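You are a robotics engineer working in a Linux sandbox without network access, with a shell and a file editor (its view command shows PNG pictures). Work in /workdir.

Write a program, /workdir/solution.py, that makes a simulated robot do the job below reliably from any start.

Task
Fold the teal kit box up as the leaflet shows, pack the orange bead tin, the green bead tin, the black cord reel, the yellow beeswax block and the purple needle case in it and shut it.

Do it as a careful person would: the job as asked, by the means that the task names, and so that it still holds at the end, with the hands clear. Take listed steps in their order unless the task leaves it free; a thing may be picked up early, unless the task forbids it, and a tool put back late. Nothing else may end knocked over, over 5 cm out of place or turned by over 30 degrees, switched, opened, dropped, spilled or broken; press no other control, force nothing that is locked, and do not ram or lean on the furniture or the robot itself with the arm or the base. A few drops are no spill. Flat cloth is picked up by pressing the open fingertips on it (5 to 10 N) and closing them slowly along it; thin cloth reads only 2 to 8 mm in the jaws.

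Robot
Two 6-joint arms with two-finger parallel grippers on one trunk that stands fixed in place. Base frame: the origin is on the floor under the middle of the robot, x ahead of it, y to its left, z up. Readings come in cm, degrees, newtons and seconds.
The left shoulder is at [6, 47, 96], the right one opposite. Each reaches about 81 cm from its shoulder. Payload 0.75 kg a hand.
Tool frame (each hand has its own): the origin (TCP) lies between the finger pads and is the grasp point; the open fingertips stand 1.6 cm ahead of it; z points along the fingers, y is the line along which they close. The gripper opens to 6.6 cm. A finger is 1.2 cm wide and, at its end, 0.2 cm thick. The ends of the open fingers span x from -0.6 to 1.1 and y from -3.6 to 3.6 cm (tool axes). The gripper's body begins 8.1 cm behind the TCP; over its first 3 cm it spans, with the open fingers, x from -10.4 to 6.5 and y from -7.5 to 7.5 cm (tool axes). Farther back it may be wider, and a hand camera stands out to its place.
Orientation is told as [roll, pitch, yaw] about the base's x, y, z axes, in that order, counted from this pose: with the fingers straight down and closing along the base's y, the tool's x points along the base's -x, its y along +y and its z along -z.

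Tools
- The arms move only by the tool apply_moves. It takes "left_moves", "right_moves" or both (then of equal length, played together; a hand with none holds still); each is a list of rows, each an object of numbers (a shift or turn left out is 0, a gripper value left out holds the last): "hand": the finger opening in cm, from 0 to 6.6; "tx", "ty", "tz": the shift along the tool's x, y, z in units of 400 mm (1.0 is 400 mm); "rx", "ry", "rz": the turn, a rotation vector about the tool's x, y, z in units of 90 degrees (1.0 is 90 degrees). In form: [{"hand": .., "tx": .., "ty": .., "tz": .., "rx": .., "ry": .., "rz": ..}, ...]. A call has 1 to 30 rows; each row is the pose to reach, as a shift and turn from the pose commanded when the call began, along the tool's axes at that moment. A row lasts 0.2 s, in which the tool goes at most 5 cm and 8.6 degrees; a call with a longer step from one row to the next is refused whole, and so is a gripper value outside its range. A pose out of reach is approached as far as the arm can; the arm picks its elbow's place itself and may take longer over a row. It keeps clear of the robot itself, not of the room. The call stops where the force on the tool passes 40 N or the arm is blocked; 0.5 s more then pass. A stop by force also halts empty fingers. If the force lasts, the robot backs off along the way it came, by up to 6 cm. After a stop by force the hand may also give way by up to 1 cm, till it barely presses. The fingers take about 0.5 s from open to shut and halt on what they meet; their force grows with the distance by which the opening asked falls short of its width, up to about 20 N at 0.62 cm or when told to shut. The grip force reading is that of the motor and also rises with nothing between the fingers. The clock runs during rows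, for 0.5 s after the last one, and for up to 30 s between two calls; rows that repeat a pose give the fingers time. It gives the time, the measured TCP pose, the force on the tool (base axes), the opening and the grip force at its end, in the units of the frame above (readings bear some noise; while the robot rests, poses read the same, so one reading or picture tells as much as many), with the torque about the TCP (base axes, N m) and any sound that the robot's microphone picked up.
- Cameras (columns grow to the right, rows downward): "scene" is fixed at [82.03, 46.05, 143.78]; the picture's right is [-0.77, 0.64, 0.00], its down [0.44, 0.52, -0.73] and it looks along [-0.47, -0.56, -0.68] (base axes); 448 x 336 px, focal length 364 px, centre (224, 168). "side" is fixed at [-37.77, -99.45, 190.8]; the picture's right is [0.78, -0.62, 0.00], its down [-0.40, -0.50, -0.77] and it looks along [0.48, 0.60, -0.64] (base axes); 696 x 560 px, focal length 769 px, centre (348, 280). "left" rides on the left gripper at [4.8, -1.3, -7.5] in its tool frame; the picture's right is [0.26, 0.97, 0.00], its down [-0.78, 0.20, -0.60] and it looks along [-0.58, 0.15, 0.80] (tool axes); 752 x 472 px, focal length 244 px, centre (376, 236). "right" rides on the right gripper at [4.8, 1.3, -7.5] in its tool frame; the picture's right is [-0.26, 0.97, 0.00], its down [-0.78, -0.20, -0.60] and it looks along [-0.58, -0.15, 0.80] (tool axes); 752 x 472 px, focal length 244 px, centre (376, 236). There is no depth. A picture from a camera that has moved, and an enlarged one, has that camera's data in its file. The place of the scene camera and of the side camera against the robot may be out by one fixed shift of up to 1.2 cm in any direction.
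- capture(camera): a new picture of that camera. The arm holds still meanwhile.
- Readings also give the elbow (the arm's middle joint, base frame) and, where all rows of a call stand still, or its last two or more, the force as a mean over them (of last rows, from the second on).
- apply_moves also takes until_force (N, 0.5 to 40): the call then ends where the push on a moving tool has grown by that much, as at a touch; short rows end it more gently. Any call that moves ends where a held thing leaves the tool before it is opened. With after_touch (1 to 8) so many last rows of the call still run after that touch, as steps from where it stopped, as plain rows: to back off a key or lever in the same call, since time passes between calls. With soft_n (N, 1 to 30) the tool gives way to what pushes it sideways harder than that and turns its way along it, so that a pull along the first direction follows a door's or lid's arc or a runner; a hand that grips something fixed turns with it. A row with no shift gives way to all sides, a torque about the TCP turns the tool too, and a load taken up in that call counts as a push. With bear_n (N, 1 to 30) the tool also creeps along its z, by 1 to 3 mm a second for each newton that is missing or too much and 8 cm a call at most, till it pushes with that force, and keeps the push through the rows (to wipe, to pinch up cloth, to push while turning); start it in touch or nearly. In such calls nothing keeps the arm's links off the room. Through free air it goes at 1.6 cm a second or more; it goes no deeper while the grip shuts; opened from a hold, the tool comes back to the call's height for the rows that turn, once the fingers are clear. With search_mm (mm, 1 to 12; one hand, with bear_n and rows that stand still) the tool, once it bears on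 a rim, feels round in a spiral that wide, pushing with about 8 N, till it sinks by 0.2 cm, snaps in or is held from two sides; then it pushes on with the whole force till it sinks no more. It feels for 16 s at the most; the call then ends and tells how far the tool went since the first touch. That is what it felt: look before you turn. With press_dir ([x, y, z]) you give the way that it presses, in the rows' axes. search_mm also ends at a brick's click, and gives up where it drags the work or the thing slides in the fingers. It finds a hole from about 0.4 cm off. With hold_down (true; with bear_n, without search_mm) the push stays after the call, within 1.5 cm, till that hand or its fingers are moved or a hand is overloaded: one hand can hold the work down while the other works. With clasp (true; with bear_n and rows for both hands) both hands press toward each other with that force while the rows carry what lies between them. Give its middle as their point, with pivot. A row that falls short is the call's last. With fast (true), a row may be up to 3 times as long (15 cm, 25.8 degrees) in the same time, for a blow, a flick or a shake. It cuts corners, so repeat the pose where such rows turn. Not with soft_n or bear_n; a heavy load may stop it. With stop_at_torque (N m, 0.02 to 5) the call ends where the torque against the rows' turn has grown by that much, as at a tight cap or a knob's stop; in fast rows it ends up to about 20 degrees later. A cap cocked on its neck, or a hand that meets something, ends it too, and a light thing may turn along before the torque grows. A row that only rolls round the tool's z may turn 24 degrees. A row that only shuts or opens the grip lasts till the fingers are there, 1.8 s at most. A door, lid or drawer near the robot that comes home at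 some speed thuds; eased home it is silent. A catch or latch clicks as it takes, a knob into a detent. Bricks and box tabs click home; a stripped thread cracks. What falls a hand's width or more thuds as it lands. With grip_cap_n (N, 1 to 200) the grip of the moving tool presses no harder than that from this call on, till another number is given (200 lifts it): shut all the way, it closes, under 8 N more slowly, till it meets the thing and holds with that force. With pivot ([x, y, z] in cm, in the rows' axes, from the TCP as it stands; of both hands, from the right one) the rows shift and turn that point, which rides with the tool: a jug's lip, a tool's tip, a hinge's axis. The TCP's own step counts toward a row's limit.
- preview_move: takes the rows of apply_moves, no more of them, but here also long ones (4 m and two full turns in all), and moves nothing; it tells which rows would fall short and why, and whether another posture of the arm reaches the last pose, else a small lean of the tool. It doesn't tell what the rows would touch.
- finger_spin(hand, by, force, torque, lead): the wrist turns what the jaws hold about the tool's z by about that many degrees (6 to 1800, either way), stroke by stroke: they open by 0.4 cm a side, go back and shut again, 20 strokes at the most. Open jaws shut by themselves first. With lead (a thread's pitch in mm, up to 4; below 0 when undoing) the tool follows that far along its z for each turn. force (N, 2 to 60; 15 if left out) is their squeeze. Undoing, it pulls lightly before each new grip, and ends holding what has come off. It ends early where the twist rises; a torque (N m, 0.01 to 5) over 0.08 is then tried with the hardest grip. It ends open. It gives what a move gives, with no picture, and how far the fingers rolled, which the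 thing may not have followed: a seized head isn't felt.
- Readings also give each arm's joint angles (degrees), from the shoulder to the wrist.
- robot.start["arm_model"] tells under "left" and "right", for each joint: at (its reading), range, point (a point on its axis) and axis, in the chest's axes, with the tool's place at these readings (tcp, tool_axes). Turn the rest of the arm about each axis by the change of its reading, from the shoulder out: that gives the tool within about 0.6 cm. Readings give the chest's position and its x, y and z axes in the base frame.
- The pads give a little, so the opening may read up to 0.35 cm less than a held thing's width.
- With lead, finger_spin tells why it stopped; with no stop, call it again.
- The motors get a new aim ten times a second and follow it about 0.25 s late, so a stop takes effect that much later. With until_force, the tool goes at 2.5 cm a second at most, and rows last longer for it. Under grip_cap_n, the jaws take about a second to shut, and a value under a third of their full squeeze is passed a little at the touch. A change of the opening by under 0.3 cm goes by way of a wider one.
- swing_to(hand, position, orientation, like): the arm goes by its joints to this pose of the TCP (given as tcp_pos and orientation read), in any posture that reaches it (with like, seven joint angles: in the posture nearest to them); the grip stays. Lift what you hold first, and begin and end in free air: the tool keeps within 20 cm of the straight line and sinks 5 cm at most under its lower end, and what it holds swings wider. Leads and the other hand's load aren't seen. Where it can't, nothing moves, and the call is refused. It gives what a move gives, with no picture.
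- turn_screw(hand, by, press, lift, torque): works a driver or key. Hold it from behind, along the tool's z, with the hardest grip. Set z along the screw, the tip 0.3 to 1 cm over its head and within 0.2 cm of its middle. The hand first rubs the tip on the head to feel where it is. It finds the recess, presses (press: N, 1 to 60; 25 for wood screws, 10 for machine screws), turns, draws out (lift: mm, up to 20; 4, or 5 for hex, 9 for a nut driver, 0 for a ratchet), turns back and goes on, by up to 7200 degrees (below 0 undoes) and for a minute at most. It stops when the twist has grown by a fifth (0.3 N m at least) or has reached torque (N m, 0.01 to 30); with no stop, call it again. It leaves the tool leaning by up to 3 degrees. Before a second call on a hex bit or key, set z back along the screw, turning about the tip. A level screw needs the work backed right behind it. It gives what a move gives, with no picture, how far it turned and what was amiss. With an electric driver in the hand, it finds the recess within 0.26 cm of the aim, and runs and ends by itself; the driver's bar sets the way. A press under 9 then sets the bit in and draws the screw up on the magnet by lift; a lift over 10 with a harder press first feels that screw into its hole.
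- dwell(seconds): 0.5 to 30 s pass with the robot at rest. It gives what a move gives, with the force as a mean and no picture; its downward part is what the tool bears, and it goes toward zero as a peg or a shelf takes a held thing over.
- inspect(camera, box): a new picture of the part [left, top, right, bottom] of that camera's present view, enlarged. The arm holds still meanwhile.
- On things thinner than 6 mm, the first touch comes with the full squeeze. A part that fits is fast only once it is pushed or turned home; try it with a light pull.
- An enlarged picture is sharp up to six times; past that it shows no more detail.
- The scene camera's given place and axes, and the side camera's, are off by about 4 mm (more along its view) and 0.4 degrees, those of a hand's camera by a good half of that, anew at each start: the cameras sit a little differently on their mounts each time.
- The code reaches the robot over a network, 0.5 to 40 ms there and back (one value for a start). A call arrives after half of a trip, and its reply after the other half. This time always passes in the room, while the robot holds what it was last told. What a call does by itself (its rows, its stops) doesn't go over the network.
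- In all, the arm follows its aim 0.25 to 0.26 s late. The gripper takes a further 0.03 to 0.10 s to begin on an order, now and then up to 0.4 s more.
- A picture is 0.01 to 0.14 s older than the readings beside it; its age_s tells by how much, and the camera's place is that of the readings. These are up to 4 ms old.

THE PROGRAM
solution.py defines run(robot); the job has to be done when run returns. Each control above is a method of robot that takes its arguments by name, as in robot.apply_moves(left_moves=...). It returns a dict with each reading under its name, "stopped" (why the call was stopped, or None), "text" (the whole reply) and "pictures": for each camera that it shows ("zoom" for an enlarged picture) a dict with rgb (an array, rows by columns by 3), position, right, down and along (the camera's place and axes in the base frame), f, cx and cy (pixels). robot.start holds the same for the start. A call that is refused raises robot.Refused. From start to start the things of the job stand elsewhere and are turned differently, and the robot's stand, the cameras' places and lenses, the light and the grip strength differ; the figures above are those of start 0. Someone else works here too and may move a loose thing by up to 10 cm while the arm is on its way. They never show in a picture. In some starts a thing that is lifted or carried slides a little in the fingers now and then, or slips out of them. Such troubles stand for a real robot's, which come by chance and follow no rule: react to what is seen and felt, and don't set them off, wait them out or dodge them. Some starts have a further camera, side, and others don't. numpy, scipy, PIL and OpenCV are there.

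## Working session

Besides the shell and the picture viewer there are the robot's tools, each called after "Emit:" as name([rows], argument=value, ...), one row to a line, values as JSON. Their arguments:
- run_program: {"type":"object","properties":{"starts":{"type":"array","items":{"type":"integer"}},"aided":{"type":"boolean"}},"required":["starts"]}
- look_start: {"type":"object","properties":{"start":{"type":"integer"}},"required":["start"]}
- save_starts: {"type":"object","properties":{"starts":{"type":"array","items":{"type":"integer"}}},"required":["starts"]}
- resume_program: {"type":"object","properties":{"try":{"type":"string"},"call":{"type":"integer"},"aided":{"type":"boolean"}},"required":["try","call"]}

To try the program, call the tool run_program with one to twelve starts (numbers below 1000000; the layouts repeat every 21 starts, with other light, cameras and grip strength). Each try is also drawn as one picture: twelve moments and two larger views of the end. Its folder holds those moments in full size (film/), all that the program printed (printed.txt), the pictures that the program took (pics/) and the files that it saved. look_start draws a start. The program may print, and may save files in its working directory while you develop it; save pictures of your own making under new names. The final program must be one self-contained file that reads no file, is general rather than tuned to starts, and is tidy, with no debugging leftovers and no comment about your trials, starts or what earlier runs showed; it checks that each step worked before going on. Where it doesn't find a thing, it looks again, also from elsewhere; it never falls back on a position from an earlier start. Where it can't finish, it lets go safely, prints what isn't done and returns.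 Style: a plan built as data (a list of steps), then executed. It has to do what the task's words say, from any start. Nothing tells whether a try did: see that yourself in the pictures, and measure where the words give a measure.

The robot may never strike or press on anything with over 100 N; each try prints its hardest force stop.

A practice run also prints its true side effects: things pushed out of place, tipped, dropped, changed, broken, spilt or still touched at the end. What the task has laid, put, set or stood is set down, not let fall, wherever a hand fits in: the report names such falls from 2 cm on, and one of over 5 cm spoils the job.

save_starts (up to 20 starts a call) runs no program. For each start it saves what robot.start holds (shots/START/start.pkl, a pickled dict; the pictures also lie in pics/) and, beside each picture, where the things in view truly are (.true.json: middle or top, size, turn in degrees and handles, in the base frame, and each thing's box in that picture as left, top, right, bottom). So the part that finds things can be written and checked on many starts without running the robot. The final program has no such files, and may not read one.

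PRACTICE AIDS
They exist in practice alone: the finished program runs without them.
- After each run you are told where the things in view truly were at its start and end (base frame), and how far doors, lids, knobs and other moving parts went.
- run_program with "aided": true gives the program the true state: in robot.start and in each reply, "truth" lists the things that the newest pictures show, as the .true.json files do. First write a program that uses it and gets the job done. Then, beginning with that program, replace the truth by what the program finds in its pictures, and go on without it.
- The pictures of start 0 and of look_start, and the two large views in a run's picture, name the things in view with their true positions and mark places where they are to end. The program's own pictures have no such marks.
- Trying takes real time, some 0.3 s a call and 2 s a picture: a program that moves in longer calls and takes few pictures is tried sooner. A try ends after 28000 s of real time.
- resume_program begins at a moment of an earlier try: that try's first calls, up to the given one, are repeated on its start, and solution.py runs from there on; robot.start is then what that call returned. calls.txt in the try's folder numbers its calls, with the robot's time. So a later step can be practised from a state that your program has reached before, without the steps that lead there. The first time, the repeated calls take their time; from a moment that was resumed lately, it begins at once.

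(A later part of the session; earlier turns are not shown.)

```bash
cd /workdir && wc -l src/* && cat mk.py && cat src/a_core.py
```

```text
   350 src/a_core.py
   341 src/b_box.py
   269 src/c_room.py
   739 src/d_tasks.py
   575 src/e_job.py
  2274 total
#!/usr/bin/env python3
"""mk.py final | mk.py STOP [LIMIT] [try:ck ...]"""
import sys,glob,base64,py_compile,os,time,re
os.chdir('/workdir'); s=''.join(open(f).read() for f in sorted(glob.glob('src/*.py')))
if sys.argv[1]!='final':
    a=sys.argv[1:]; cks={}
    for item in a[2:]:
        t,n=item.split(':'); log=open(f'runs/{t}/log.txt').read()
        T=float(re.search(rf'^# .* call {n} t=(\d+)',log,re.M)[1])
        calls=[l.split() for l in open(f'runs/{t}/calls.txt') if l[0].isdigit()]
        c=[int(c[0]) for c in calls if abs(float(c[1])-T)<1.2 and c[3] in('inspect','capture')]
        cks[T]=(c[-1],base64.b64encode(open(f'runs/{t}/ck_{n}.pkl','rb').read()).decode()); print(t,'call',c[-1])
    s+=f'\nSTOP={a[0]}\nLIMIT={a[1] if len(a)>1 else 3000}\nCKS={cks!r}\n'+open('dev/harness.py').read()
    if os.path.exists('dev/extra.py'): s+=open('dev/extra.py').read()
open('solution.py','w').write(s); py_compile.compile('solution.py',doraise=True); print(time.strftime('%H:%M'),len(s.splitlines()))
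"""Folds a flat mailer box, packs five things in it and shuts it.

The left hand folds; the right hand steadies the box and fetches far things. A model of the
box (its place and the angle of every crease) is fitted to the hand cameras' pictures after
each step, and a step is repeated until the model shows that it is done.
Lengths are in cm, angles in degrees (joint angles in radians), forces in newtons.
"""
import re
from itertools import cycle
from typing import NamedTuple

import cv2
import numpy as np
from scipy import ndimage, sparse
from scipy.sparse import csgraph
from scipy.spatial import KDTree
from scipy.spatial.transform import Rotation

# ---------------------------------------------------------------- geometry

TABLE = 74.0
CARD = 0.28
X, Y, UP = np.eye(3)
ZERO = np.zeros(3)
norm = np.linalg.norm


class Trouble(Exception):
    """A step can't be carried out as things stand."""


def sin(angle):
    return np.sin(np.radians(angle))


def cos(angle):
    return np.cos(np.radians(angle))


def heading(angle):
    return np.array([cos(angle), sin(angle)])


def bearing(vector):
    return np.degrees(np.arctan2(vector[1], vector[0]))


def wrap(angle, half=180.0):
    return (angle + half) % (2 * half) - half


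def turn(vector):
    """Rotation matrices of rotation vectors in degrees."""
    return Rotation.from_rotvec(np.radians(vector)).as_matrix()


def turn_between(first, second):
    """The rotation vector, in the first frame's axes, that leads to the second."""
    return np.degrees(Rotation.from_matrix(first.T @ second).as_rotvec())


def aim_tool(along, closing):
    """Tool axes with the fingers along one direction, closing along another."""
    z = along / norm(along)
    y = closing - z * (closing @ z)
    y = y / norm(y)
    return np.column_stack([np.cross(y, z), y, z])


def level(angle):
    return np.array([cos(angle), sin(angle), 0])


def on_table(place, height=0.0):
    return np.array([place[0], place[1], TABLE + height])


def densify(table, steps):
    """Rows between those of a table, so that no column changes by more than its step."""
    table, rows = np.array(table, float), []
    for first, last in zip(table, table[1:]):
        count = int(np.ceil(max(abs(last - first) / steps)))
        rows += list(np.linspace(first, last, count + 1)[:-1])
    return rows + [table[-1]]


# ---------------------------------------------------------------- the arms

SHOULDER = {'left': np.array([6.0, 47, 96]), 'right': np.array([6.0, -47, 96])}
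UPPER_ARM = np.array([5.955, 0, 30])
FOREARM = 30.0
HAND = 19.97
FLANGE = np.array([[0, 0, 1.0], [0, 1, 0], [-1, 0, 0]])
FINGERS_DOWN = np.diag([-1.0, 1, -1])
JOINT_LOW = np.radians([-172, -101, 5, -172, 12, -172])
JOINT_HIGH = np.radians([172, 68, 175, 172, 124, 172])
JOINT_STIFFNESS = np.array([80, 160, 240, 60, 200, 10.0])
JOINT_FRICTION = np.radians([0.27, 0.79, 0.44, 0.13, 0.1, 0.32])
JOINT_SAG = np.radians([0, 0.17, 0.18, 1.1, 0.3, 0])
TIP = 1.69
TIPS = UP * TIP
WIDE, GRIP_STEP = 6.6, 0.4  # a much smaller change of the opening would go by way of a wider one


def forward(side, q):
    """TCP, tool axes, and a point and the direction of each joint's axis."""
    frames = [np.eye(3)]
    for axis, angle in zip((UP, Y, Y, X, Y, X), np.degrees(q) - [0, 0, 90, 0, 0, 0]):
        frames.append(frames[-1] @ turn(axis * angle))
    shoulder = SHOULDER[side]
    elbow = shoulder + frames[2] @ UPPER_ARM
    wrist = elbow + frames[3][:, 0] * FOREARM
    axes = np.array([frame[:, i] for frame, i in zip(frames, (2, 1, 1, 0, 1, 0))])
    points = np.array([shoulder, shoulder, elbow, wrist, wrist, wrist])
    return wrist + frames[6][:, 0] * HAND, frames[6] @ FLANGE, points, axes


def inverse(side, tcp, rot):
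    """Joint angles and the wrist's distance from the shoulder, for one pose or many."""
    w = tcp - rot[..., 2] * HAND - SHOULDER[side]
    upper, slant = norm(UPPER_ARM), np.arctan2(UPPER_ARM[0], UPPER_ARM[2])
    stretch = norm(w, axis=-1)
    d = np.clip(stretch, 5, upper + FOREARM - 0.01)
    waist = np.arctan2(w[..., 1], w[..., 0])
    lift = (np.arctan2(norm(w[..., :2], axis=-1), w[..., 2]) - slant
            - np.arccos((upper ** 2 + d ** 2 - FOREARM ** 2) / (2 * upper * d)))
    elbow = np.pi + slant - np.arccos((upper ** 2 + FOREARM ** 2 - d ** 2) / (2 * upper * FOREARM))
    forearm = Rotation.from_euler('ZY', np.stack([waist, lift + elbow - np.pi / 2], -1)).as_matrix()
    m = np.swapaxes(forearm, -1, -2) @ rot @ FLANGE.T
    return np.stack([waist, lift, elbow, np.arctan2(m[..., 1, 0], -m[..., 2, 0]),
                     np.arccos(np.clip(m[..., 0, 0], -1, 1)),
                     np.arctan2(m[..., 0, 1], m[..., 0, 2])], -1), stretch


class Way(NamedTuple):
    """A waypoint: the point `tip` of the tool is at `point` and pushes with `force`."""
    point: np.ndarray
    rot: np.ndarray
    tip: np.ndarray = TIPS
    grip: float = None
    force: np.ndarray = ZERO

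    @property
    def tcp(self):
        return self.point - self.rot @ self.tip

    def shifted(self, by):
        return self._replace(point=self.point + by)

    def pushing(self, force):
        return self._replace(force=force)

    def opened(self, grip):
        return self._replace(grip=grip)

    def placed(self, place):
        """This waypoint when what it belongs to is moved from the origin to (x, y, yaw)."""
        axes = turn(UP * place[2])
        return self._replace(point=axes @ self.point + [place[0], place[1], 0], rot=axes @ self.rot)


def between(first, last, step, angle):
    """Evenly spaced waypoints that lead from one to another."""
    start = first.tcp + first.rot @ last.tip
    spin = turn_between(first.rot, last.rot)
    count = int(np.ceil(max(norm(last.point - start) / step, norm(spin) / angle,
                            norm(last.force - first.force) / 6, 0.5)))
    return [Way(start + (last.point - start) * t, first.rot @ turn(spin * t), last.tip, last.grip,
                first.force + (last.force - first.force) * t)
            for t in np.arange(1, count + 1) / count]


class Arm:
    """One arm, driven in true coordinates: zero errors, sag, friction and give are allowed for."""

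    def __init__(self, robot, side):
        self.robot, self.side, self.reply = robot, side, robot.start
        self.signs = np.array([-1, 1, 1, -1, 1, -1]) if side == 'left' else np.ones(6)
        self.errors = np.zeros(12)  # six joint zeros, then the camera's shift and turn
        self.heard, self.grip, self.other = [], WIDE, None
        tcp, rot = self.read_pose()
        picture = robot.start['pictures'][side]
        self.mount = rot.T @ (picture['position'] - tcp), rot.T @ camera_axes(picture)
        self.take_stock()

    def read_pose(self):
        angles = self.reply[self.side + '_orientation']
        rot = Rotation.from_euler('xyz', angles, degrees=True).as_matrix() @ FINGERS_DOWN
        return np.array(self.reply[self.side + '_tcp_pos']), rot

    @property
    def joints(self):
        return inverse(self.side, *self.read_pose())[0] + self.errors[:6]

    @property
    def width(self):
        return self.reply[self.side + '_gripper_width']

    @property
    def squeeze(self):
        return self.reply[self.side + '_gripper_force']

    @property
    def load(self):
        return self.reply[self.side + '_contact_force'][2]

    def where(self, tip=TIPS):
        """The waypoint at which the tool really is."""
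        tcp, rot = forward(self.side, self.joints)[:2]
        return Way(tcp + rot @ tip, rot, tip)

    def take_stock(self):
        """Starts anew from the measured pose, as the robot does after a stop."""
        self.way, self.goal, self.sent = self.where(), self.joints, Way(*self.read_pose(), ZERO)
        self.sliding, self.trim = np.zeros(6), np.zeros(6)

    def command(self, way, follow=True):
        """The pose to order so that the tool comes to rest at this waypoint."""
        q = inverse(self.side, way.tcp, way.rot)[0] + self.trim
        _, rot, points, axes = forward(self.side, q)
        torque = np.sum(axes * np.cross(way.point - points, way.force), 1) / 100
        if follow:
            self.sliding = np.clip(self.sliding + wrap(np.degrees(q - self.goal)) / 0.15, -1, 1)
            if norm(way.force) > 1:
                self.sliding[1:3] = np.clip(torque[1:3] / 0.6, -1, 1)
        self.goal = q
        masses = ((0.8, (points[1] + points[2]) / 2, 2), (0.7, 0.45 * points[2] + 0.55 * points[3], 3),
                  (0.75, points[3] + rot @ [-1, 0, 7], 6))
        weight = sum(mass * np.sum(axes * np.cross(centre - points, -UP), 1) * (np.arange(6) < carriers)
                     for mass, centre, carriers in masses) * 0.0981
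        order = (q - self.errors[:6] + JOINT_FRICTION * self.sliding - JOINT_SAG * weight
                 + torque / JOINT_STIFFNESS)
        return Way(*forward(self.side, order)[:2], ZERO, way.grip)

    def call(self, name, **arguments):
        self.reply = getattr(self.robot, name)(**arguments)
        self.heard.append(str(self.reply.get('heard')))
        return self.reply['stopped']

    def swing(self, way):
        """Goes by the joints to a waypoint in free air."""
        self.goal, self.trim = self.joints, np.zeros(6)
        order = self.command(way)
        angles = Rotation.from_matrix(order.rot @ FINGERS_DOWN).as_euler('xyz', degrees=True)
        like = np.degrees(np.insert(self.goal * self.signs, 2, 0))
        try:
            stopped = self.call('swing_to', hand=self.side, position=order.point.tolist(),
                                orientation=angles.tolist(), like=like.tolist())
        except self.robot.Refused as refusal:
            self.take_stock()
            raise Trouble(f'the {self.side} arm finds no way: {refusal}')
        self.way, self.sent = way, order
        if stopped:
            self.take_stock()
            raise Trouble(stopped)

    def send(self, orders, **options):
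        """Plays ordered poses as rows; a stop because the jaws lost touch is no mishap."""
        steps, last = [], self.sent
        for order in orders:
            steps += between(last, order, 4.7, 8.2)
            last = order
        while steps:
            rows, batch, steps = [], steps[:30], steps[30:]
            for order in batch:
                shift = self.sent.rot.T @ (order.point - self.sent.point) / 40
                spin = turn_between(self.sent.rot, order.rot) / 90
                rows.append(dict(zip(('tx', 'ty', 'tz', 'rx', 'ry', 'rz'), map(float, (*shift, *spin)))))
                if order.grip is not None and abs(order.grip - self.grip) > 0.34 * (0 < order.grip < WIDE):
                    self.grip = rows[-1]['hand'] = float(np.clip(order.grip, 0, WIDE))
            if 'bear_n' in options:
                options.update(press_dir=(self.sent.rot.T @ -UP).tolist(), hold_down=True)
            stopped = self.call('apply_moves', **{self.side + '_moves': rows}, **options)
            self.sent = batch[-1]
            if stopped:
                row, load = re.search(r'row (\d+)', stopped), self.other.load
                self.grip, self.other.reply = np.inf, self.reply
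                if not (row and 'held thing' in stopped):
                    self.take_stock()
                    self.other.take_stock()
                    raise Trouble(stopped)
                self.other.press_again(load)
                self.sent, rest = Way(*self.read_pose(), ZERO), batch[int(row[1]) - 1:] + steps
                if 'bear_n' in options:
                    rest = [order.shifted(UP * (self.sent.point - rest[0].point)[2]) for order in rest + rest[-1:] * 3]
                steps = between(self.sent, rest[0], 4.7, 8.2) + rest[1:]

    def press_again(self, load):
        """Takes up its push again after a stop of the other arm has ended it."""
        self.sent = Way(*self.read_pose(), ZERO)
        for count in range(2 * (norm(self.way.force) > 1)):
            if count and self.load > load - 3:
                break
            self.sent = self.sent.shifted(UP * count * min(1.5, (load - self.load) / 7))
            self.send([self.command(self.way, False)] * 2)

    def spread(self, ways, step, angle):
        path = []
        for way in ways:
            path += between(path[-1] if path else self.way, way, step, angle)
        return path

    def move(self, *ways, hold=0, step=2.5, angle=6, **options):
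        """Follows waypoints in straight lines and stays for `hold` more rows."""
        path = self.spread(ways, step, angle)
        orders = [self.command(way) for way in path]
        self.way = path[-1]
        self.send(orders + orders[-1:] * hold, **options)

    def bear(self, *ways, press, pull=ZERO, hold=0, **options):
        """Follows waypoints while the robot keeps the tool pressed down with a set force."""
        before, force = self.way.force, pull - UP * press
        path = self.spread([way.pushing(before) for way in ways], 3, 6)
        path += path[-1:] * hold
        orders = []
        for i, way in enumerate(path):
            plain = self.command(way, False)
            order = self.command(way.pushing(before + (force - before) * min(1, (i + 1) / min(3, len(path)))), False)
            orders.append(order.shifted(UP * (plain.point - order.point + (plain.rot - order.rot) @ way.tip)[2]))
        self.send(orders, bear_n=press, **options)
        last = path[-1]
        self.way = last.shifted(UP * (self.where(last.tip).point - last.point)[2]).pushing(force)
        self.sent = self.command(self.way)

    def settle(self, *ways, within=0.1, tries=3, **options):
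        """Moves to a waypoint, then corrects what the readings show to be left over."""
        self.move(*ways, hold=1, **options)
        way = self.way
        for _ in range(tries):
            if norm(way.point - self.where(way.tip).point) < within:
                break
            left_over = inverse(self.side, way.tcp, way.rot)[0] - self.joints
            self.trim = np.clip(self.trim + 0.8 * left_over, -0.05, 0.05)
            self.move(way, hold=1)

    def rise(self, height):
        """Lets go, lifts the fingertips to this height over the table and opens the hand."""
        way = self.way.pushing(ZERO).opened(min(WIDE, self.width + 0.9))
        lift = max(0, TABLE + height - way.point[2])
        self.move(way, way.shifted(UP * lift * 0.7), way.shifted(UP * lift).opened(WIDE),
                  step=3, hold=1, grip_cap_n=200)

    def wait(self, seconds):
        self.call('dwell', seconds=seconds)


def camera_axes(picture):
    axes = np.column_stack([picture['right'], picture['down'], picture['along']])
    return Rotation.from_matrix(axes).as_matrix()
```

```bash
cd /workdir && cat dev/harness.py dev/extra.py
```

```text
# ---- development harness
import time as _time, pickle as _pickle, base64 as _b64, traceback as _tb, zlib as _zlib
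SHORT=dict(zip(NAMES[1:],'FW WT IW BW LID FL LS LF LB LW RS RF RB RW'.split()))
def _f(v):
    if isinstance(v,np.ndarray): return str(np.round(v,2).tolist()).replace(' ','')
    return '%.2f'%v if isinstance(v,(float,np.floating)) else str(v)
class Spy:
    def __init__(s,r): s.r,s.start,s.Refused,s.n,s.T,s.t,s.pics=r,r.start,r.Refused,CALL0[0],{},r.start.get('time',0),0; s.eat(r.start)
    def eat(s,rep):
        s.t=rep.get('time',s.t)
        for t in rep.get('truth',[]): s.T[t['name'].replace('teal kit box ','').replace('lid wing','wing').replace('lid flap','flap')]=t
    def __getattr__(s,name):
        def f(**k):
            s.n+=1; rep=getattr(s.r,name)(**k); s.eat(rep)
            if rep.get('stopped'): LOG.append('  STOP '+rep['stopped'][:130])
            if rep.get('heard'): LOG.append('  heard '+str(rep['heard']))
            return rep
        return f
LOG=[]; CALL0=[0]
def _true(spy,names=None):
    T=spy.T
    if 'teal kit box' not in T: return ''
    b=T['teal kit box']; return ' '.join('%s%.0f'%(v,T[k]['now']) for k,v in SHORT.items() if k in T and (k in names if names else abs(T[k]['now'])>1))+' @%.1f,%.1f,%.0f t%.0f'%(*b['centre'][:2],b['yaw'],b['tilt'])
def _note(s,*v):
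    a=s.active; names=list(getattr(s,'cur',Task).outcome)
    if names and names[0] in('wall top','front wall'): names=['front wall','wall top','inner wall']
    if names and names[0] in('back wall',): names=['back wall','lid','flap']
    LOG.append('  %d %s w%.2f g%.0f F%.0f/%.0f | %s'%(s.robot.n,' '.join(map(_f,v)),a.width,a.squeeze,a.reply[a.side+'_contact_force'][2],a.reply[('left','right')[a.side=='left']+'_contact_force'][2],_true(s.robot,names or ['x'])))
    open('log.txt','w').write('\n'.join(LOG))
Job.note=_note
def _state(job,plan):
    return dict(err=[a.errors for a in job.arms],box=job.box.state,things={t.name:p for t,p in job.things.items()},parked=job.parked,rightmost=job.room.rightmost,
        clutter=_zlib.compress(np.packbits(job.room.to_clutter==0).tobytes()),edge=job.room.far_edge[0].astype(np.float16),table=job.room.table.astype(np.float16),step=len(plan),mount=[a.mount for a in job.arms],sent=[tuple(a.sent) for a in job.arms])
def _restore(job,plan,c):
    for a,e,m,sent in zip(job.arms,c['err'],c['mount'],c['sent']): a.errors=e; a.mount=m; a.take_stock(); a.sent=Way(*sent)
    job.box=Box(c['box']); job.things={t:c['things'][t.name] for t in THINGS}; job.parked=c['parked']; job.room.rightmost=c['rightmost']
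    m=np.unpackbits(np.frombuffer(_zlib.decompress(c['clutter']),np.uint8))[:MAP_SHAPE[0]*MAP_SHAPE[1]].reshape(MAP_SHAPE)>0
    job.room.to_clutter=ndimage.distance_transform_edt(~m)*MAP_CELL; job.room.far_edge=np.tile(c['edge'].astype(float),(MAP_SHAPE[0],1)); job.room.table=c['table'].astype(float); job.room.usable=job.room.to_clutter>1.5
    del plan[:len(plan)-c['step']]
_attempt=Job.attempt
def _att(job,tasks):
    job.cur=tasks[0]; LOG.append('# %s call %d t=%.0f'%(tasks[0].name,job.robot.n,job.robot.t))
    open('ck_%d.pkl'%job.robot.n,'wb').write(_pickle.dumps(_state(job,job.plan)))
    try: _attempt(job,tasks)
    finally:
        LOG.append('= est '+' '.join('%s%.0f'%(v,job.box[k]) for k,v in SHORT.items() if abs(job.box[k])>1)+' @%.1f,%.1f,%.0f'%tuple(job.box.place)); LOG.append('= tru '+_true(job.robot))
        SUM.append(SHORT.get(tasks[0].name,tasks[0].name.split()[0])+('%.0f'%job.box[tasks[0].name] if tasks[0].name in SHORT else '+' if tasks[0].done(job) else '-')); job.note('end')
    if _time.time()-T0>LIMIT: raise Trouble('dev time limit')
Job.attempt=_att
SUM=[]; T0=_time.time()
def print(*a): LOG.append('! '+' '.join(map(str,a))[:300]); SUM.append('!')
def run(robot):
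    import builtins
    CK=None
    if robot.start.get('time',0)>5:
        CALL0[0],CK=CKS[min(CKS,key=lambda T:abs(T-robot.start['time']))]
        c=_pickle.loads(_b64.b64decode(CK)); robot.start['pictures']={s:dict(position=ZERO,right=X,down=Y,along=UP) for s in SHOULDER}
    job,plan=Job(Spy(robot)),make_plan(); job.plan=plan
    try:
        if CK: _restore(job,plan,c)
        else:
            job.survey(); T=job.robot.T
            LOG.append('survey '+_f(job.box.place)+' '+_true(job.robot)+' '+' '.join(_f(p[:2]-T[t.name]['centre'][:2]) for t,p in job.things.items() if t.name in T))
            cv2.imwrite('map.png',(np.exp(TopView(job.views,MAP_POINTS,job.room.bare(job.box)).light)*120*(1+0*MAP_POINTS[...,0])+100*(job.room.to_clutter==0))[::-1,::-1].clip(0,255).astype(np.uint8))
        while plan and len(make_plan())-len(plan)<STOP:
            job.carry_out(plan[0][1],[t for _,ts in plan[1:] for t in ts]); plan.pop(0)
        open('ck_%d.pkl'%job.robot.n,'wb').write(_pickle.dumps(_state(job,plan))); LOG.append('# fin call %d t=%.0f'%(job.robot.n,job.robot.t))
    except Trouble as e: LOG.append('TROUBLE %s'%e); SUM.append('TROUBLE %s'%str(e)[:80]); job.let_go()
    except Exception: LOG.append(_tb.format_exc()); SUM.append('CRASH '+_tb.format_exc()[-200:])
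    open('log.txt','w').write('\n'.join(LOG))
    builtins.print(*SUM,'| calls',job.robot.n,'t %.0f real %.0f cpu %.0f'%(job.robot.t,_time.time()-T0,_time.process_time()))
_n2=Job.note
def _note2(s,*v):
    if v[0] in('over','pressed') or v[0]=='lead' and v[1] in(126,168):
        r=s.robot.capture(camera='right'); cv2.imwrite('r%d.png'%s.robot.n,r['pictures']['right']['rgb'][::,::,::-1])
    if v[0]=='swept':
        v=(*v,_true(s.robot,['left side','right side']).split('@')[0])
    _n2(s,*v)
Job.note=_note2
```

```bash
cd /workdir && cat src/c_room.py
```

```text
# ---------------------------------------------------------------- seeing the table and the things

class Thing(NamedTuple):
    """Its hue and vividness are the angle and length of its tint; the slot is its place in the box.

    `fallen` is how much lighter than the table the colourless side is that it shows once it has fallen over.
    """
    name: str
    length: float
    width: float
    height: float
    hue: tuple
    vivid: tuple
    slot: tuple
    fallen: tuple = (0, 0)

    @property
    def round(self):
        return self.length == self.width

    @property
    def radius(self):
        return self.length / 2 if self.round else np.hypot(self.length, self.width) / 2

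    def grasp(self, closing, lean):
        """The hand round this thing at the origin, closing in a direction and leaning across it."""
        rot = turn(level(closing) * lean) @ aim_tool(-UP, level(closing))
        span = self.width if self.round else np.interp(abs(cos(closing)), [0, 1], [self.width, self.length])
        return Way(on_table(ZERO, 0.55 + 0.6 * abs(sin(lean))), rot, grip=min(WIDE, span + 2))


THINGS = [Thing('yellow beeswax block', 4.0, 2.8, 1.8, (-79, 12), (0.45, 3), (-3.7, -2.0, 0)),
          Thing('purple needle case', 5.8, 2.0, 1.7, (66, 20), (0.25, 3), (3.0, -2.0, 0)),
          Thing('orange bead tin', 3.7, 3.7, 2.0, (-22, 20), (0.3, 3), (-4.5, 2.2, 90), (0.12, 3)),
          Thing('green bead tin', 3.7, 3.7, 2.0, (-153, 14), (0.3, 3), (4.5, 2.2, 90), (0.12, 3)),
          Thing('black cord reel', 3.0, 3.0, 2.2, (-50, 15), (0.13, 0.4), (0, 2.5, 0), (-3, -0.7))]
WHITE_TINT = -0.04 + 0.16j


def grid_points(corner, shape, cell, height):
    xs, ys = np.mgrid[:shape[0], :shape[1]] * cell
    return np.dstack([xs + corner[0], ys + corner[1], np.full(shape, TABLE + height)])


class TopView:
    """Pictures merged into one from straight above, in colours relative to the bare table's."""

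    def __init__(self, views, points, bare):
        layers = [np.full(points.shape, np.nan)]
        for view in views:
            table = view.colours(bare[None])[0]
            table = table[table[:, 0] > 0.78 * table[:, 1]]  # neither out of view nor behind the box
            if len(table) > 15:
                layers.append(np.log(view.colours(points) / np.median(table, 0)))
        count = np.isfinite(layers).sum(0)
        logs = np.nan_to_num(np.take_along_axis(np.sort(layers, 0), count[None] // 2, 0)[0])
        tint = logs[..., 0] - logs[..., 1] + 1j * (logs[..., 2] - logs[..., 1])
        self.points, self.seen, self.tint = points, count[..., 0] > 0, tint
        self.hue, self.vivid, self.light = np.degrees(np.angle(tint)), abs(tint), logs.max(2)
        self.teal = (abs(wrap(self.hue - 168)) < 16) & (self.vivid > 0.1)
        self.odd = (self.vivid > 0.11) | (self.light < -0.7)

    def like(self, thing):
        """How much each point looks like the thing, which may have fallen over, and may glare if it is a tin."""
        tint = np.where((self.light > 0.08) & ('tin' in thing.name), 2 * self.tint - WHITE_TINT, self.tint)
        in_range = (abs(tint) > thing.vivid[0]) & (abs(tint) < thing.vivid[1]) & (self.light > -0.9)
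        fallen = (abs(self.tint - WHITE_TINT) < 0.09) & (self.light > thing.fallen[0]) & (self.light < thing.fallen[1])
        return np.exp(-0.5 * (wrap(np.degrees(np.angle(tint)) - thing.hue[0]) / thing.hue[1]) ** 2) * in_range + 0.6 * fallen


def disc(outer, inner=-1.0):
    size = int(outer)
    distance = np.hypot(*np.mgrid[-size:size + 1, -size:size + 1])
    kernel = (distance <= outer) & (distance > inner)
    return kernel / kernel.sum()


def spot_thing(thing, top, allowed):
    """Where a patch of the thing's colour and size stands alone, if anywhere."""
    cell = top.points[1, 0, 0] - top.points[0, 0, 0]
    like, ring = top.like(thing), disc((thing.radius + 1.3) / cell, (thing.radius + 0.5) / cell)
    score = cv2.filter2D(like, -1, disc(thing.width * 0.42 / cell))
    score = allowed * (score - cv2.filter2D(like + 0.7 * (top.odd & ~top.teal) + 0.4 * ~top.seen, -1, ring))
    if score.max() < 0.22:
        return None
    best = ndimage.label(score > 0.85 * score.max())[0]
    return top.points[best == best.flat[score.argmax()]].mean(0)[:2]


def measure_thing(thing, view, near, bare):
    """A thing's middle and the direction of its length, from its outline in a close picture."""
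    top = TopView([view], grid_points(near - 6, (120, 120), 0.1, thing.height / 2), bare)
    distance = norm(top.points[..., :2] - near, axis=2)
    solid = ndimage.binary_fill_holes(top.odd & ~top.teal & (distance < thing.radius + 1.5))
    labels = ndimage.label(ndimage.binary_opening(solid, disc(4) > 0))[0]
    votes = np.bincount(labels.ravel(), (distance < thing.width / 2).ravel())[1:]
    if not votes.any():
        return None
    blob = labels == votes.argmax() + 1
    middle, sides, angle = cv2.minAreaRect(top.points[blob][:, :2].astype(np.float32))
    fits = all(-0.6 < seen - true < 2.0 for seen, true in zip(sorted(sides), (thing.width, thing.length)))
    if not fits or not top.seen[ndimage.binary_dilation(blob, iterations=2)].all():
        return None
    if max(THINGS, key=lambda other: top.like(other)[blob].sum()) is not thing:
        return None
    return np.array([*middle, angle + 90 * (sides[1] > sides[0])])


# ---------------------------------------------------------------- the room

def block(xs, ys, zs):
    return [(x, y, z) for x in xs for y in ys for z in zs]


def finger_backs(width):
    """Points on the backs of the opened fingers, from their ends up."""
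    return np.array([(x, side * (width / 2 + 0.2 + 0.3 * up), TIP - up) for up in (0, 2, 4) for side in (1, -1) for x in (-0.6, 0.8)])


HAND_BODY = np.array(block((-2.7, 1.9), (-7.6, 7.6), (-7.1, -9.9)) + block((6.6,), (-3.3, 3.3), (-6.8,))
                     + block((-11.9,), (-2.7, 2.7), (-9.2, -13.6)) + block((-4.3, 2.5), (0,), (-16, -23)))
WHOLE_HAND = np.concatenate([HAND_BODY, block((0,), (-3.4, 0, 3.4), (TIP, -1)) + block((0,), (-5.5, 0, 5.5), (-4, -7))
                             + block((-9, -6, 4), (-2.7, 2.7), (-8,))])
TABLE_EDGE, PLATFORM_EDGE, PLATFORM_TOP, MAST_FRONT = 24.5, 20.3, 83.3, 13.0
LEAFLET_SLOPE, CLUTTER_HEIGHT = 0.3, 9.0
MAP_CORNER, MAP_CELL, MAP_SHAPE = np.array([10.0, -40.0]), 0.25, (300, 440)
MAP_POINTS = grid_points(MAP_CORNER, MAP_SHAPE, MAP_CELL, 0)


def lookup(image, points):
    cells = ((points[..., :2] - MAP_CORNER) / MAP_CELL + 0.5).astype(int)
    return image[np.clip(cells[..., 0], 0, MAP_SHAPE[0] - 1), np.clip(cells[..., 1], 0, MAP_SHAPE[1] - 1)]


def distance_to(points, others):
    return KDTree(others[:, :2]).query(points[..., :2])[0]


class Room:
    """What stands in the way of the hands and of the box."""

    def __init__(self):
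        self.to_clutter, self.far_edge = np.full(MAP_SHAPE, 50.0), np.full(MAP_SHAPE, 63.0)
        self.table, self.usable, self.rightmost = None, None, -24.0

    def chart(self, views, box):
        """Maps the bare table, the floor round it and whatever large stands behind the box and to its left."""
        x, y = MAP_POINTS[..., 0], MAP_POINTS[..., 1]
        to_box = distance_to(MAP_POINTS, box.points(FACES))
        top = TopView(views, MAP_POINTS, MAP_POINTS[(to_box > 2.5) & (to_box < 5.5) & (x > 25)][::9])
        white = (top.vivid > 0.06) & (abs(top.hue - 105) < 50) & (x > 60)
        odd = (top.odd | white | ~top.seen) & (to_box > 1.8)
        labels = ndimage.label(ndimage.binary_closing(odd & ((x > 63) | (x > 28) & (y > 22)), iterations=2))[0]
        clutter = (np.bincount(labels.ravel()) * MAP_CELL ** 2 > 45)[labels] & (labels > 0)
        self.to_clutter = ndimage.distance_transform_edt(~clutter) * MAP_CELL
        edge = np.where(clutter & (x > 60), x, 76).min(0)
        self.far_edge = np.tile(ndimage.minimum_filter1d(edge, int(10 / MAP_CELL)), (MAP_SHAPE[0], 1))
        floor = cv2.morphologyEx(np.uint8(ndimage.binary_closing(top.odd & (to_box > 1.8), iterations=2)), cv2.MORPH_OPEN, np.uint8(disc(15) > 0))
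        self.usable = (self.to_clutter > 1.5) & (floor == 0) & (x > 22) & (y > -32)
        self.table = MAP_POINTS[~odd & (x > 25) & (x < 62) & (y > -24) & (self.to_clutter > 2)][::23]

    def bare(self, box):
        """Points of the table that the box doesn't cover."""
        return self.table[distance_to(self.table, box.points(FACES)) > 4]

    def leeway(self, side, tcp, rot):
        """How much room (about in cm) the arm has to spare in these poses, and its joint angles."""
        q, stretch = inverse(side, tcp, rot)
        body = tcp[..., None, :] + HAND_BODY @ np.swapaxes(rot, -1, -2)
        x, height = body[..., 0], body[..., 2] - TABLE
        room = np.minimum.reduce([np.maximum(x - PLATFORM_EDGE, body[..., 2] - PLATFORM_TOP), x - MAST_FRONT,
                                  lookup(self.far_edge, body) + LEAFLET_SLOPE * height - x,
                                  np.maximum(lookup(self.to_clutter, body) - 1, height - CLUTTER_HEIGHT)]).min(-1)
        joints = np.degrees(np.minimum(q - JOINT_LOW, JOINT_HIGH - q)).min(-1) / 5
        on_top = np.maximum(tcp[..., 0] - TABLE_EDGE, tcp[..., 2] - TABLE - 3)
        return np.minimum.reduce([room, joints, on_top, 58.8 - stretch, stretch - 25]), q

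    def leeway_at(self, side, ways, places):
        """The least leeway along waypoints that belong to something at the origin, at each place of it."""
        axes, origins = turn(places[:, 2:] * UP), places * [1, 1, 0]
        least, joints = np.full(len(places), 9.0), np.full((len(places), 6), np.nan)
        for way in ways:
            i = np.flatnonzero(least > -2)
            if len(i):
                room, q = self.leeway(side, origins[i] + axes[i] @ way.tcp, axes[i] @ way.rot)
                least[i] = np.minimum(least[i], np.where((abs(q - joints[i]) > 2.6).any(1), -9, room))
                joints[i] = q
        return least

    def clearance(self, side, tcps, rots, box, floor=3.0):
        """The leeway in each pose of a way through free air, over the table's things and the box."""
        room, q = self.leeway(side, tcps, rots)
        hand = tcps[:, None] + WHOLE_HAND @ np.swapaxes(rots, -1, -2)
        height = hand[..., 2] - TABLE
        room = np.minimum(room, height.min(1) - floor)
        room = np.minimum(room, np.maximum(lookup(self.to_clutter, hand) - 0.5, height - CLUTTER_HEIGHT).min(1))
        if box:
            room = np.minimum(room, KDTree(box.points(FACES)).query(hand)[0].min(1) - 1.2)
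        return np.where(abs(np.diff(q, axis=0, prepend=q[:1])).max(1) > 2.6, -9, room)

    def gap_at(self, box, places):
        """How far the card stays from the clutter, the robot and the table's right end with the box at each place."""
        outline = box.moved(ZERO).points(EDGES[::11])
        points = outline @ np.swapaxes(turn(places[:, 2:] * UP), 1, 2) + (places * [1, 1, 0])[:, None]
        nearest = np.where(outline[:, 2] > TABLE + 2, PLATFORM_EDGE + 1, MAST_FRONT + 1)
        overhang = points[..., 1].mean(1) - self.rightmost
        return np.minimum(np.minimum(lookup(self.to_clutter, points), points[..., 0] - nearest).min(1), overhang - 1)


# ---------------------------------------------------------------- looking

BEST_PIXEL = np.array([376.0, 120.0])
HAND_PICTURE = np.array([752, 472])


def clear_of_fingers(side, local):
    """Which points, given in a hand camera's axes, that camera can see."""
    clear = np.zeros(HAND_PICTURE[::-1], np.uint8)
    clear[8:-8, 8:-8] = 1
    cv2.fillPoly(clear, [np.int32(o * HAND_LENS[0] + HAND_LENS[1]) for o in finger_outlines(side)], 0)
    pixels = HAND_LENS[1] + HAND_LENS[0] * local[..., :2] / np.maximum(local[..., 2:], 0.1)
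    pixels = np.clip(pixels, 0, HAND_PICTURE - 1).astype(int)
    return clear[pixels[..., 1], pixels[..., 0]] > 0


def zoom_box(arm, points):
    """The part of a hand camera's picture that just holds these points."""
    way = arm.where(ZERO)
    local = (points - way.point - way.rot @ arm.mount[0]) @ way.rot @ arm.mount[1]
    pixels = np.clip(HAND_LENS[1] + HAND_LENS[0] * local[:, :2] / np.maximum(local[:, 2:], 0.1), 0, HAND_PICTURE)
    half = HAND_PICTURE * np.clip(((np.ptp(pixels, axis=0) + 50) / HAND_PICTURE).max(), 0.35, 0.99) / 2
    middle = np.clip((pixels.min(0) + pixels.max(0)) / 2, half, HAND_PICTURE - half)
    return [int(value) for value in (*(middle - half), *(middle + half))]


class Lookouts:
    """Poses from which a hand's camera is aimed at one of some spots, with room to spare."""

    def __init__(self, arm, room, box, spots, distances, slants):
        self.arm = arm
        ray = arm.mount[1] @ [*(BEST_PIXEL - HAND_LENS[1]) / HAND_LENS[0], 1]
        upright = aim_tool(-UP, Y) @ aim_tool(ray, Y).T
        tilts = turn([slant * level(way) for slant in slants for way in range(0, 360, 45 if slant else 360)])
        rots = (tilts[:, None] @ turn(np.arange(0, 360, 30)[:, None] * UP) @ upright).reshape(-1, 3, 3)
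        sights = rots @ ray / norm(ray)
        eyes = np.concatenate([spot - distance * sights for spot in spots for distance in distances])
        rots, sights = (np.concatenate([a] * len(spots) * len(distances)) for a in (rots, sights))
        tcps = eyes - rots @ arm.mount[0]
        spare, joints = room.leeway(arm.side, tcps, rots)
        hand = tcps[:, None] + WHOLE_HAND @ np.swapaxes(rots, -1, -2)
        good = (spare > 2) & (hand[..., 2].min(1) > TABLE + 9)
        if box:
            good &= KDTree(box.points(FACES)).query(hand)[0].min(1) > 4
        if not good.any():
            raise Trouble(f'the {arm.side} hand has no place to look from')
        self.eyes, self.rots, self.sights, self.tcps, self.joints = (a[good] for a in (eyes, rots, sights, tcps, joints))

    def sees(self, points):
        """Which of the points each pose has in view."""
        return clear_of_fingers(self.arm.side, (points - self.eyes[:, None]) @ (self.rots @ self.arm.mount[1]))

    @property
    def effort(self):
        return abs(self.joints - self.arm.joints).max(1)

    def way(self, i):
        return Way(self.tcps[i], self.rots[i], ZERO)
```

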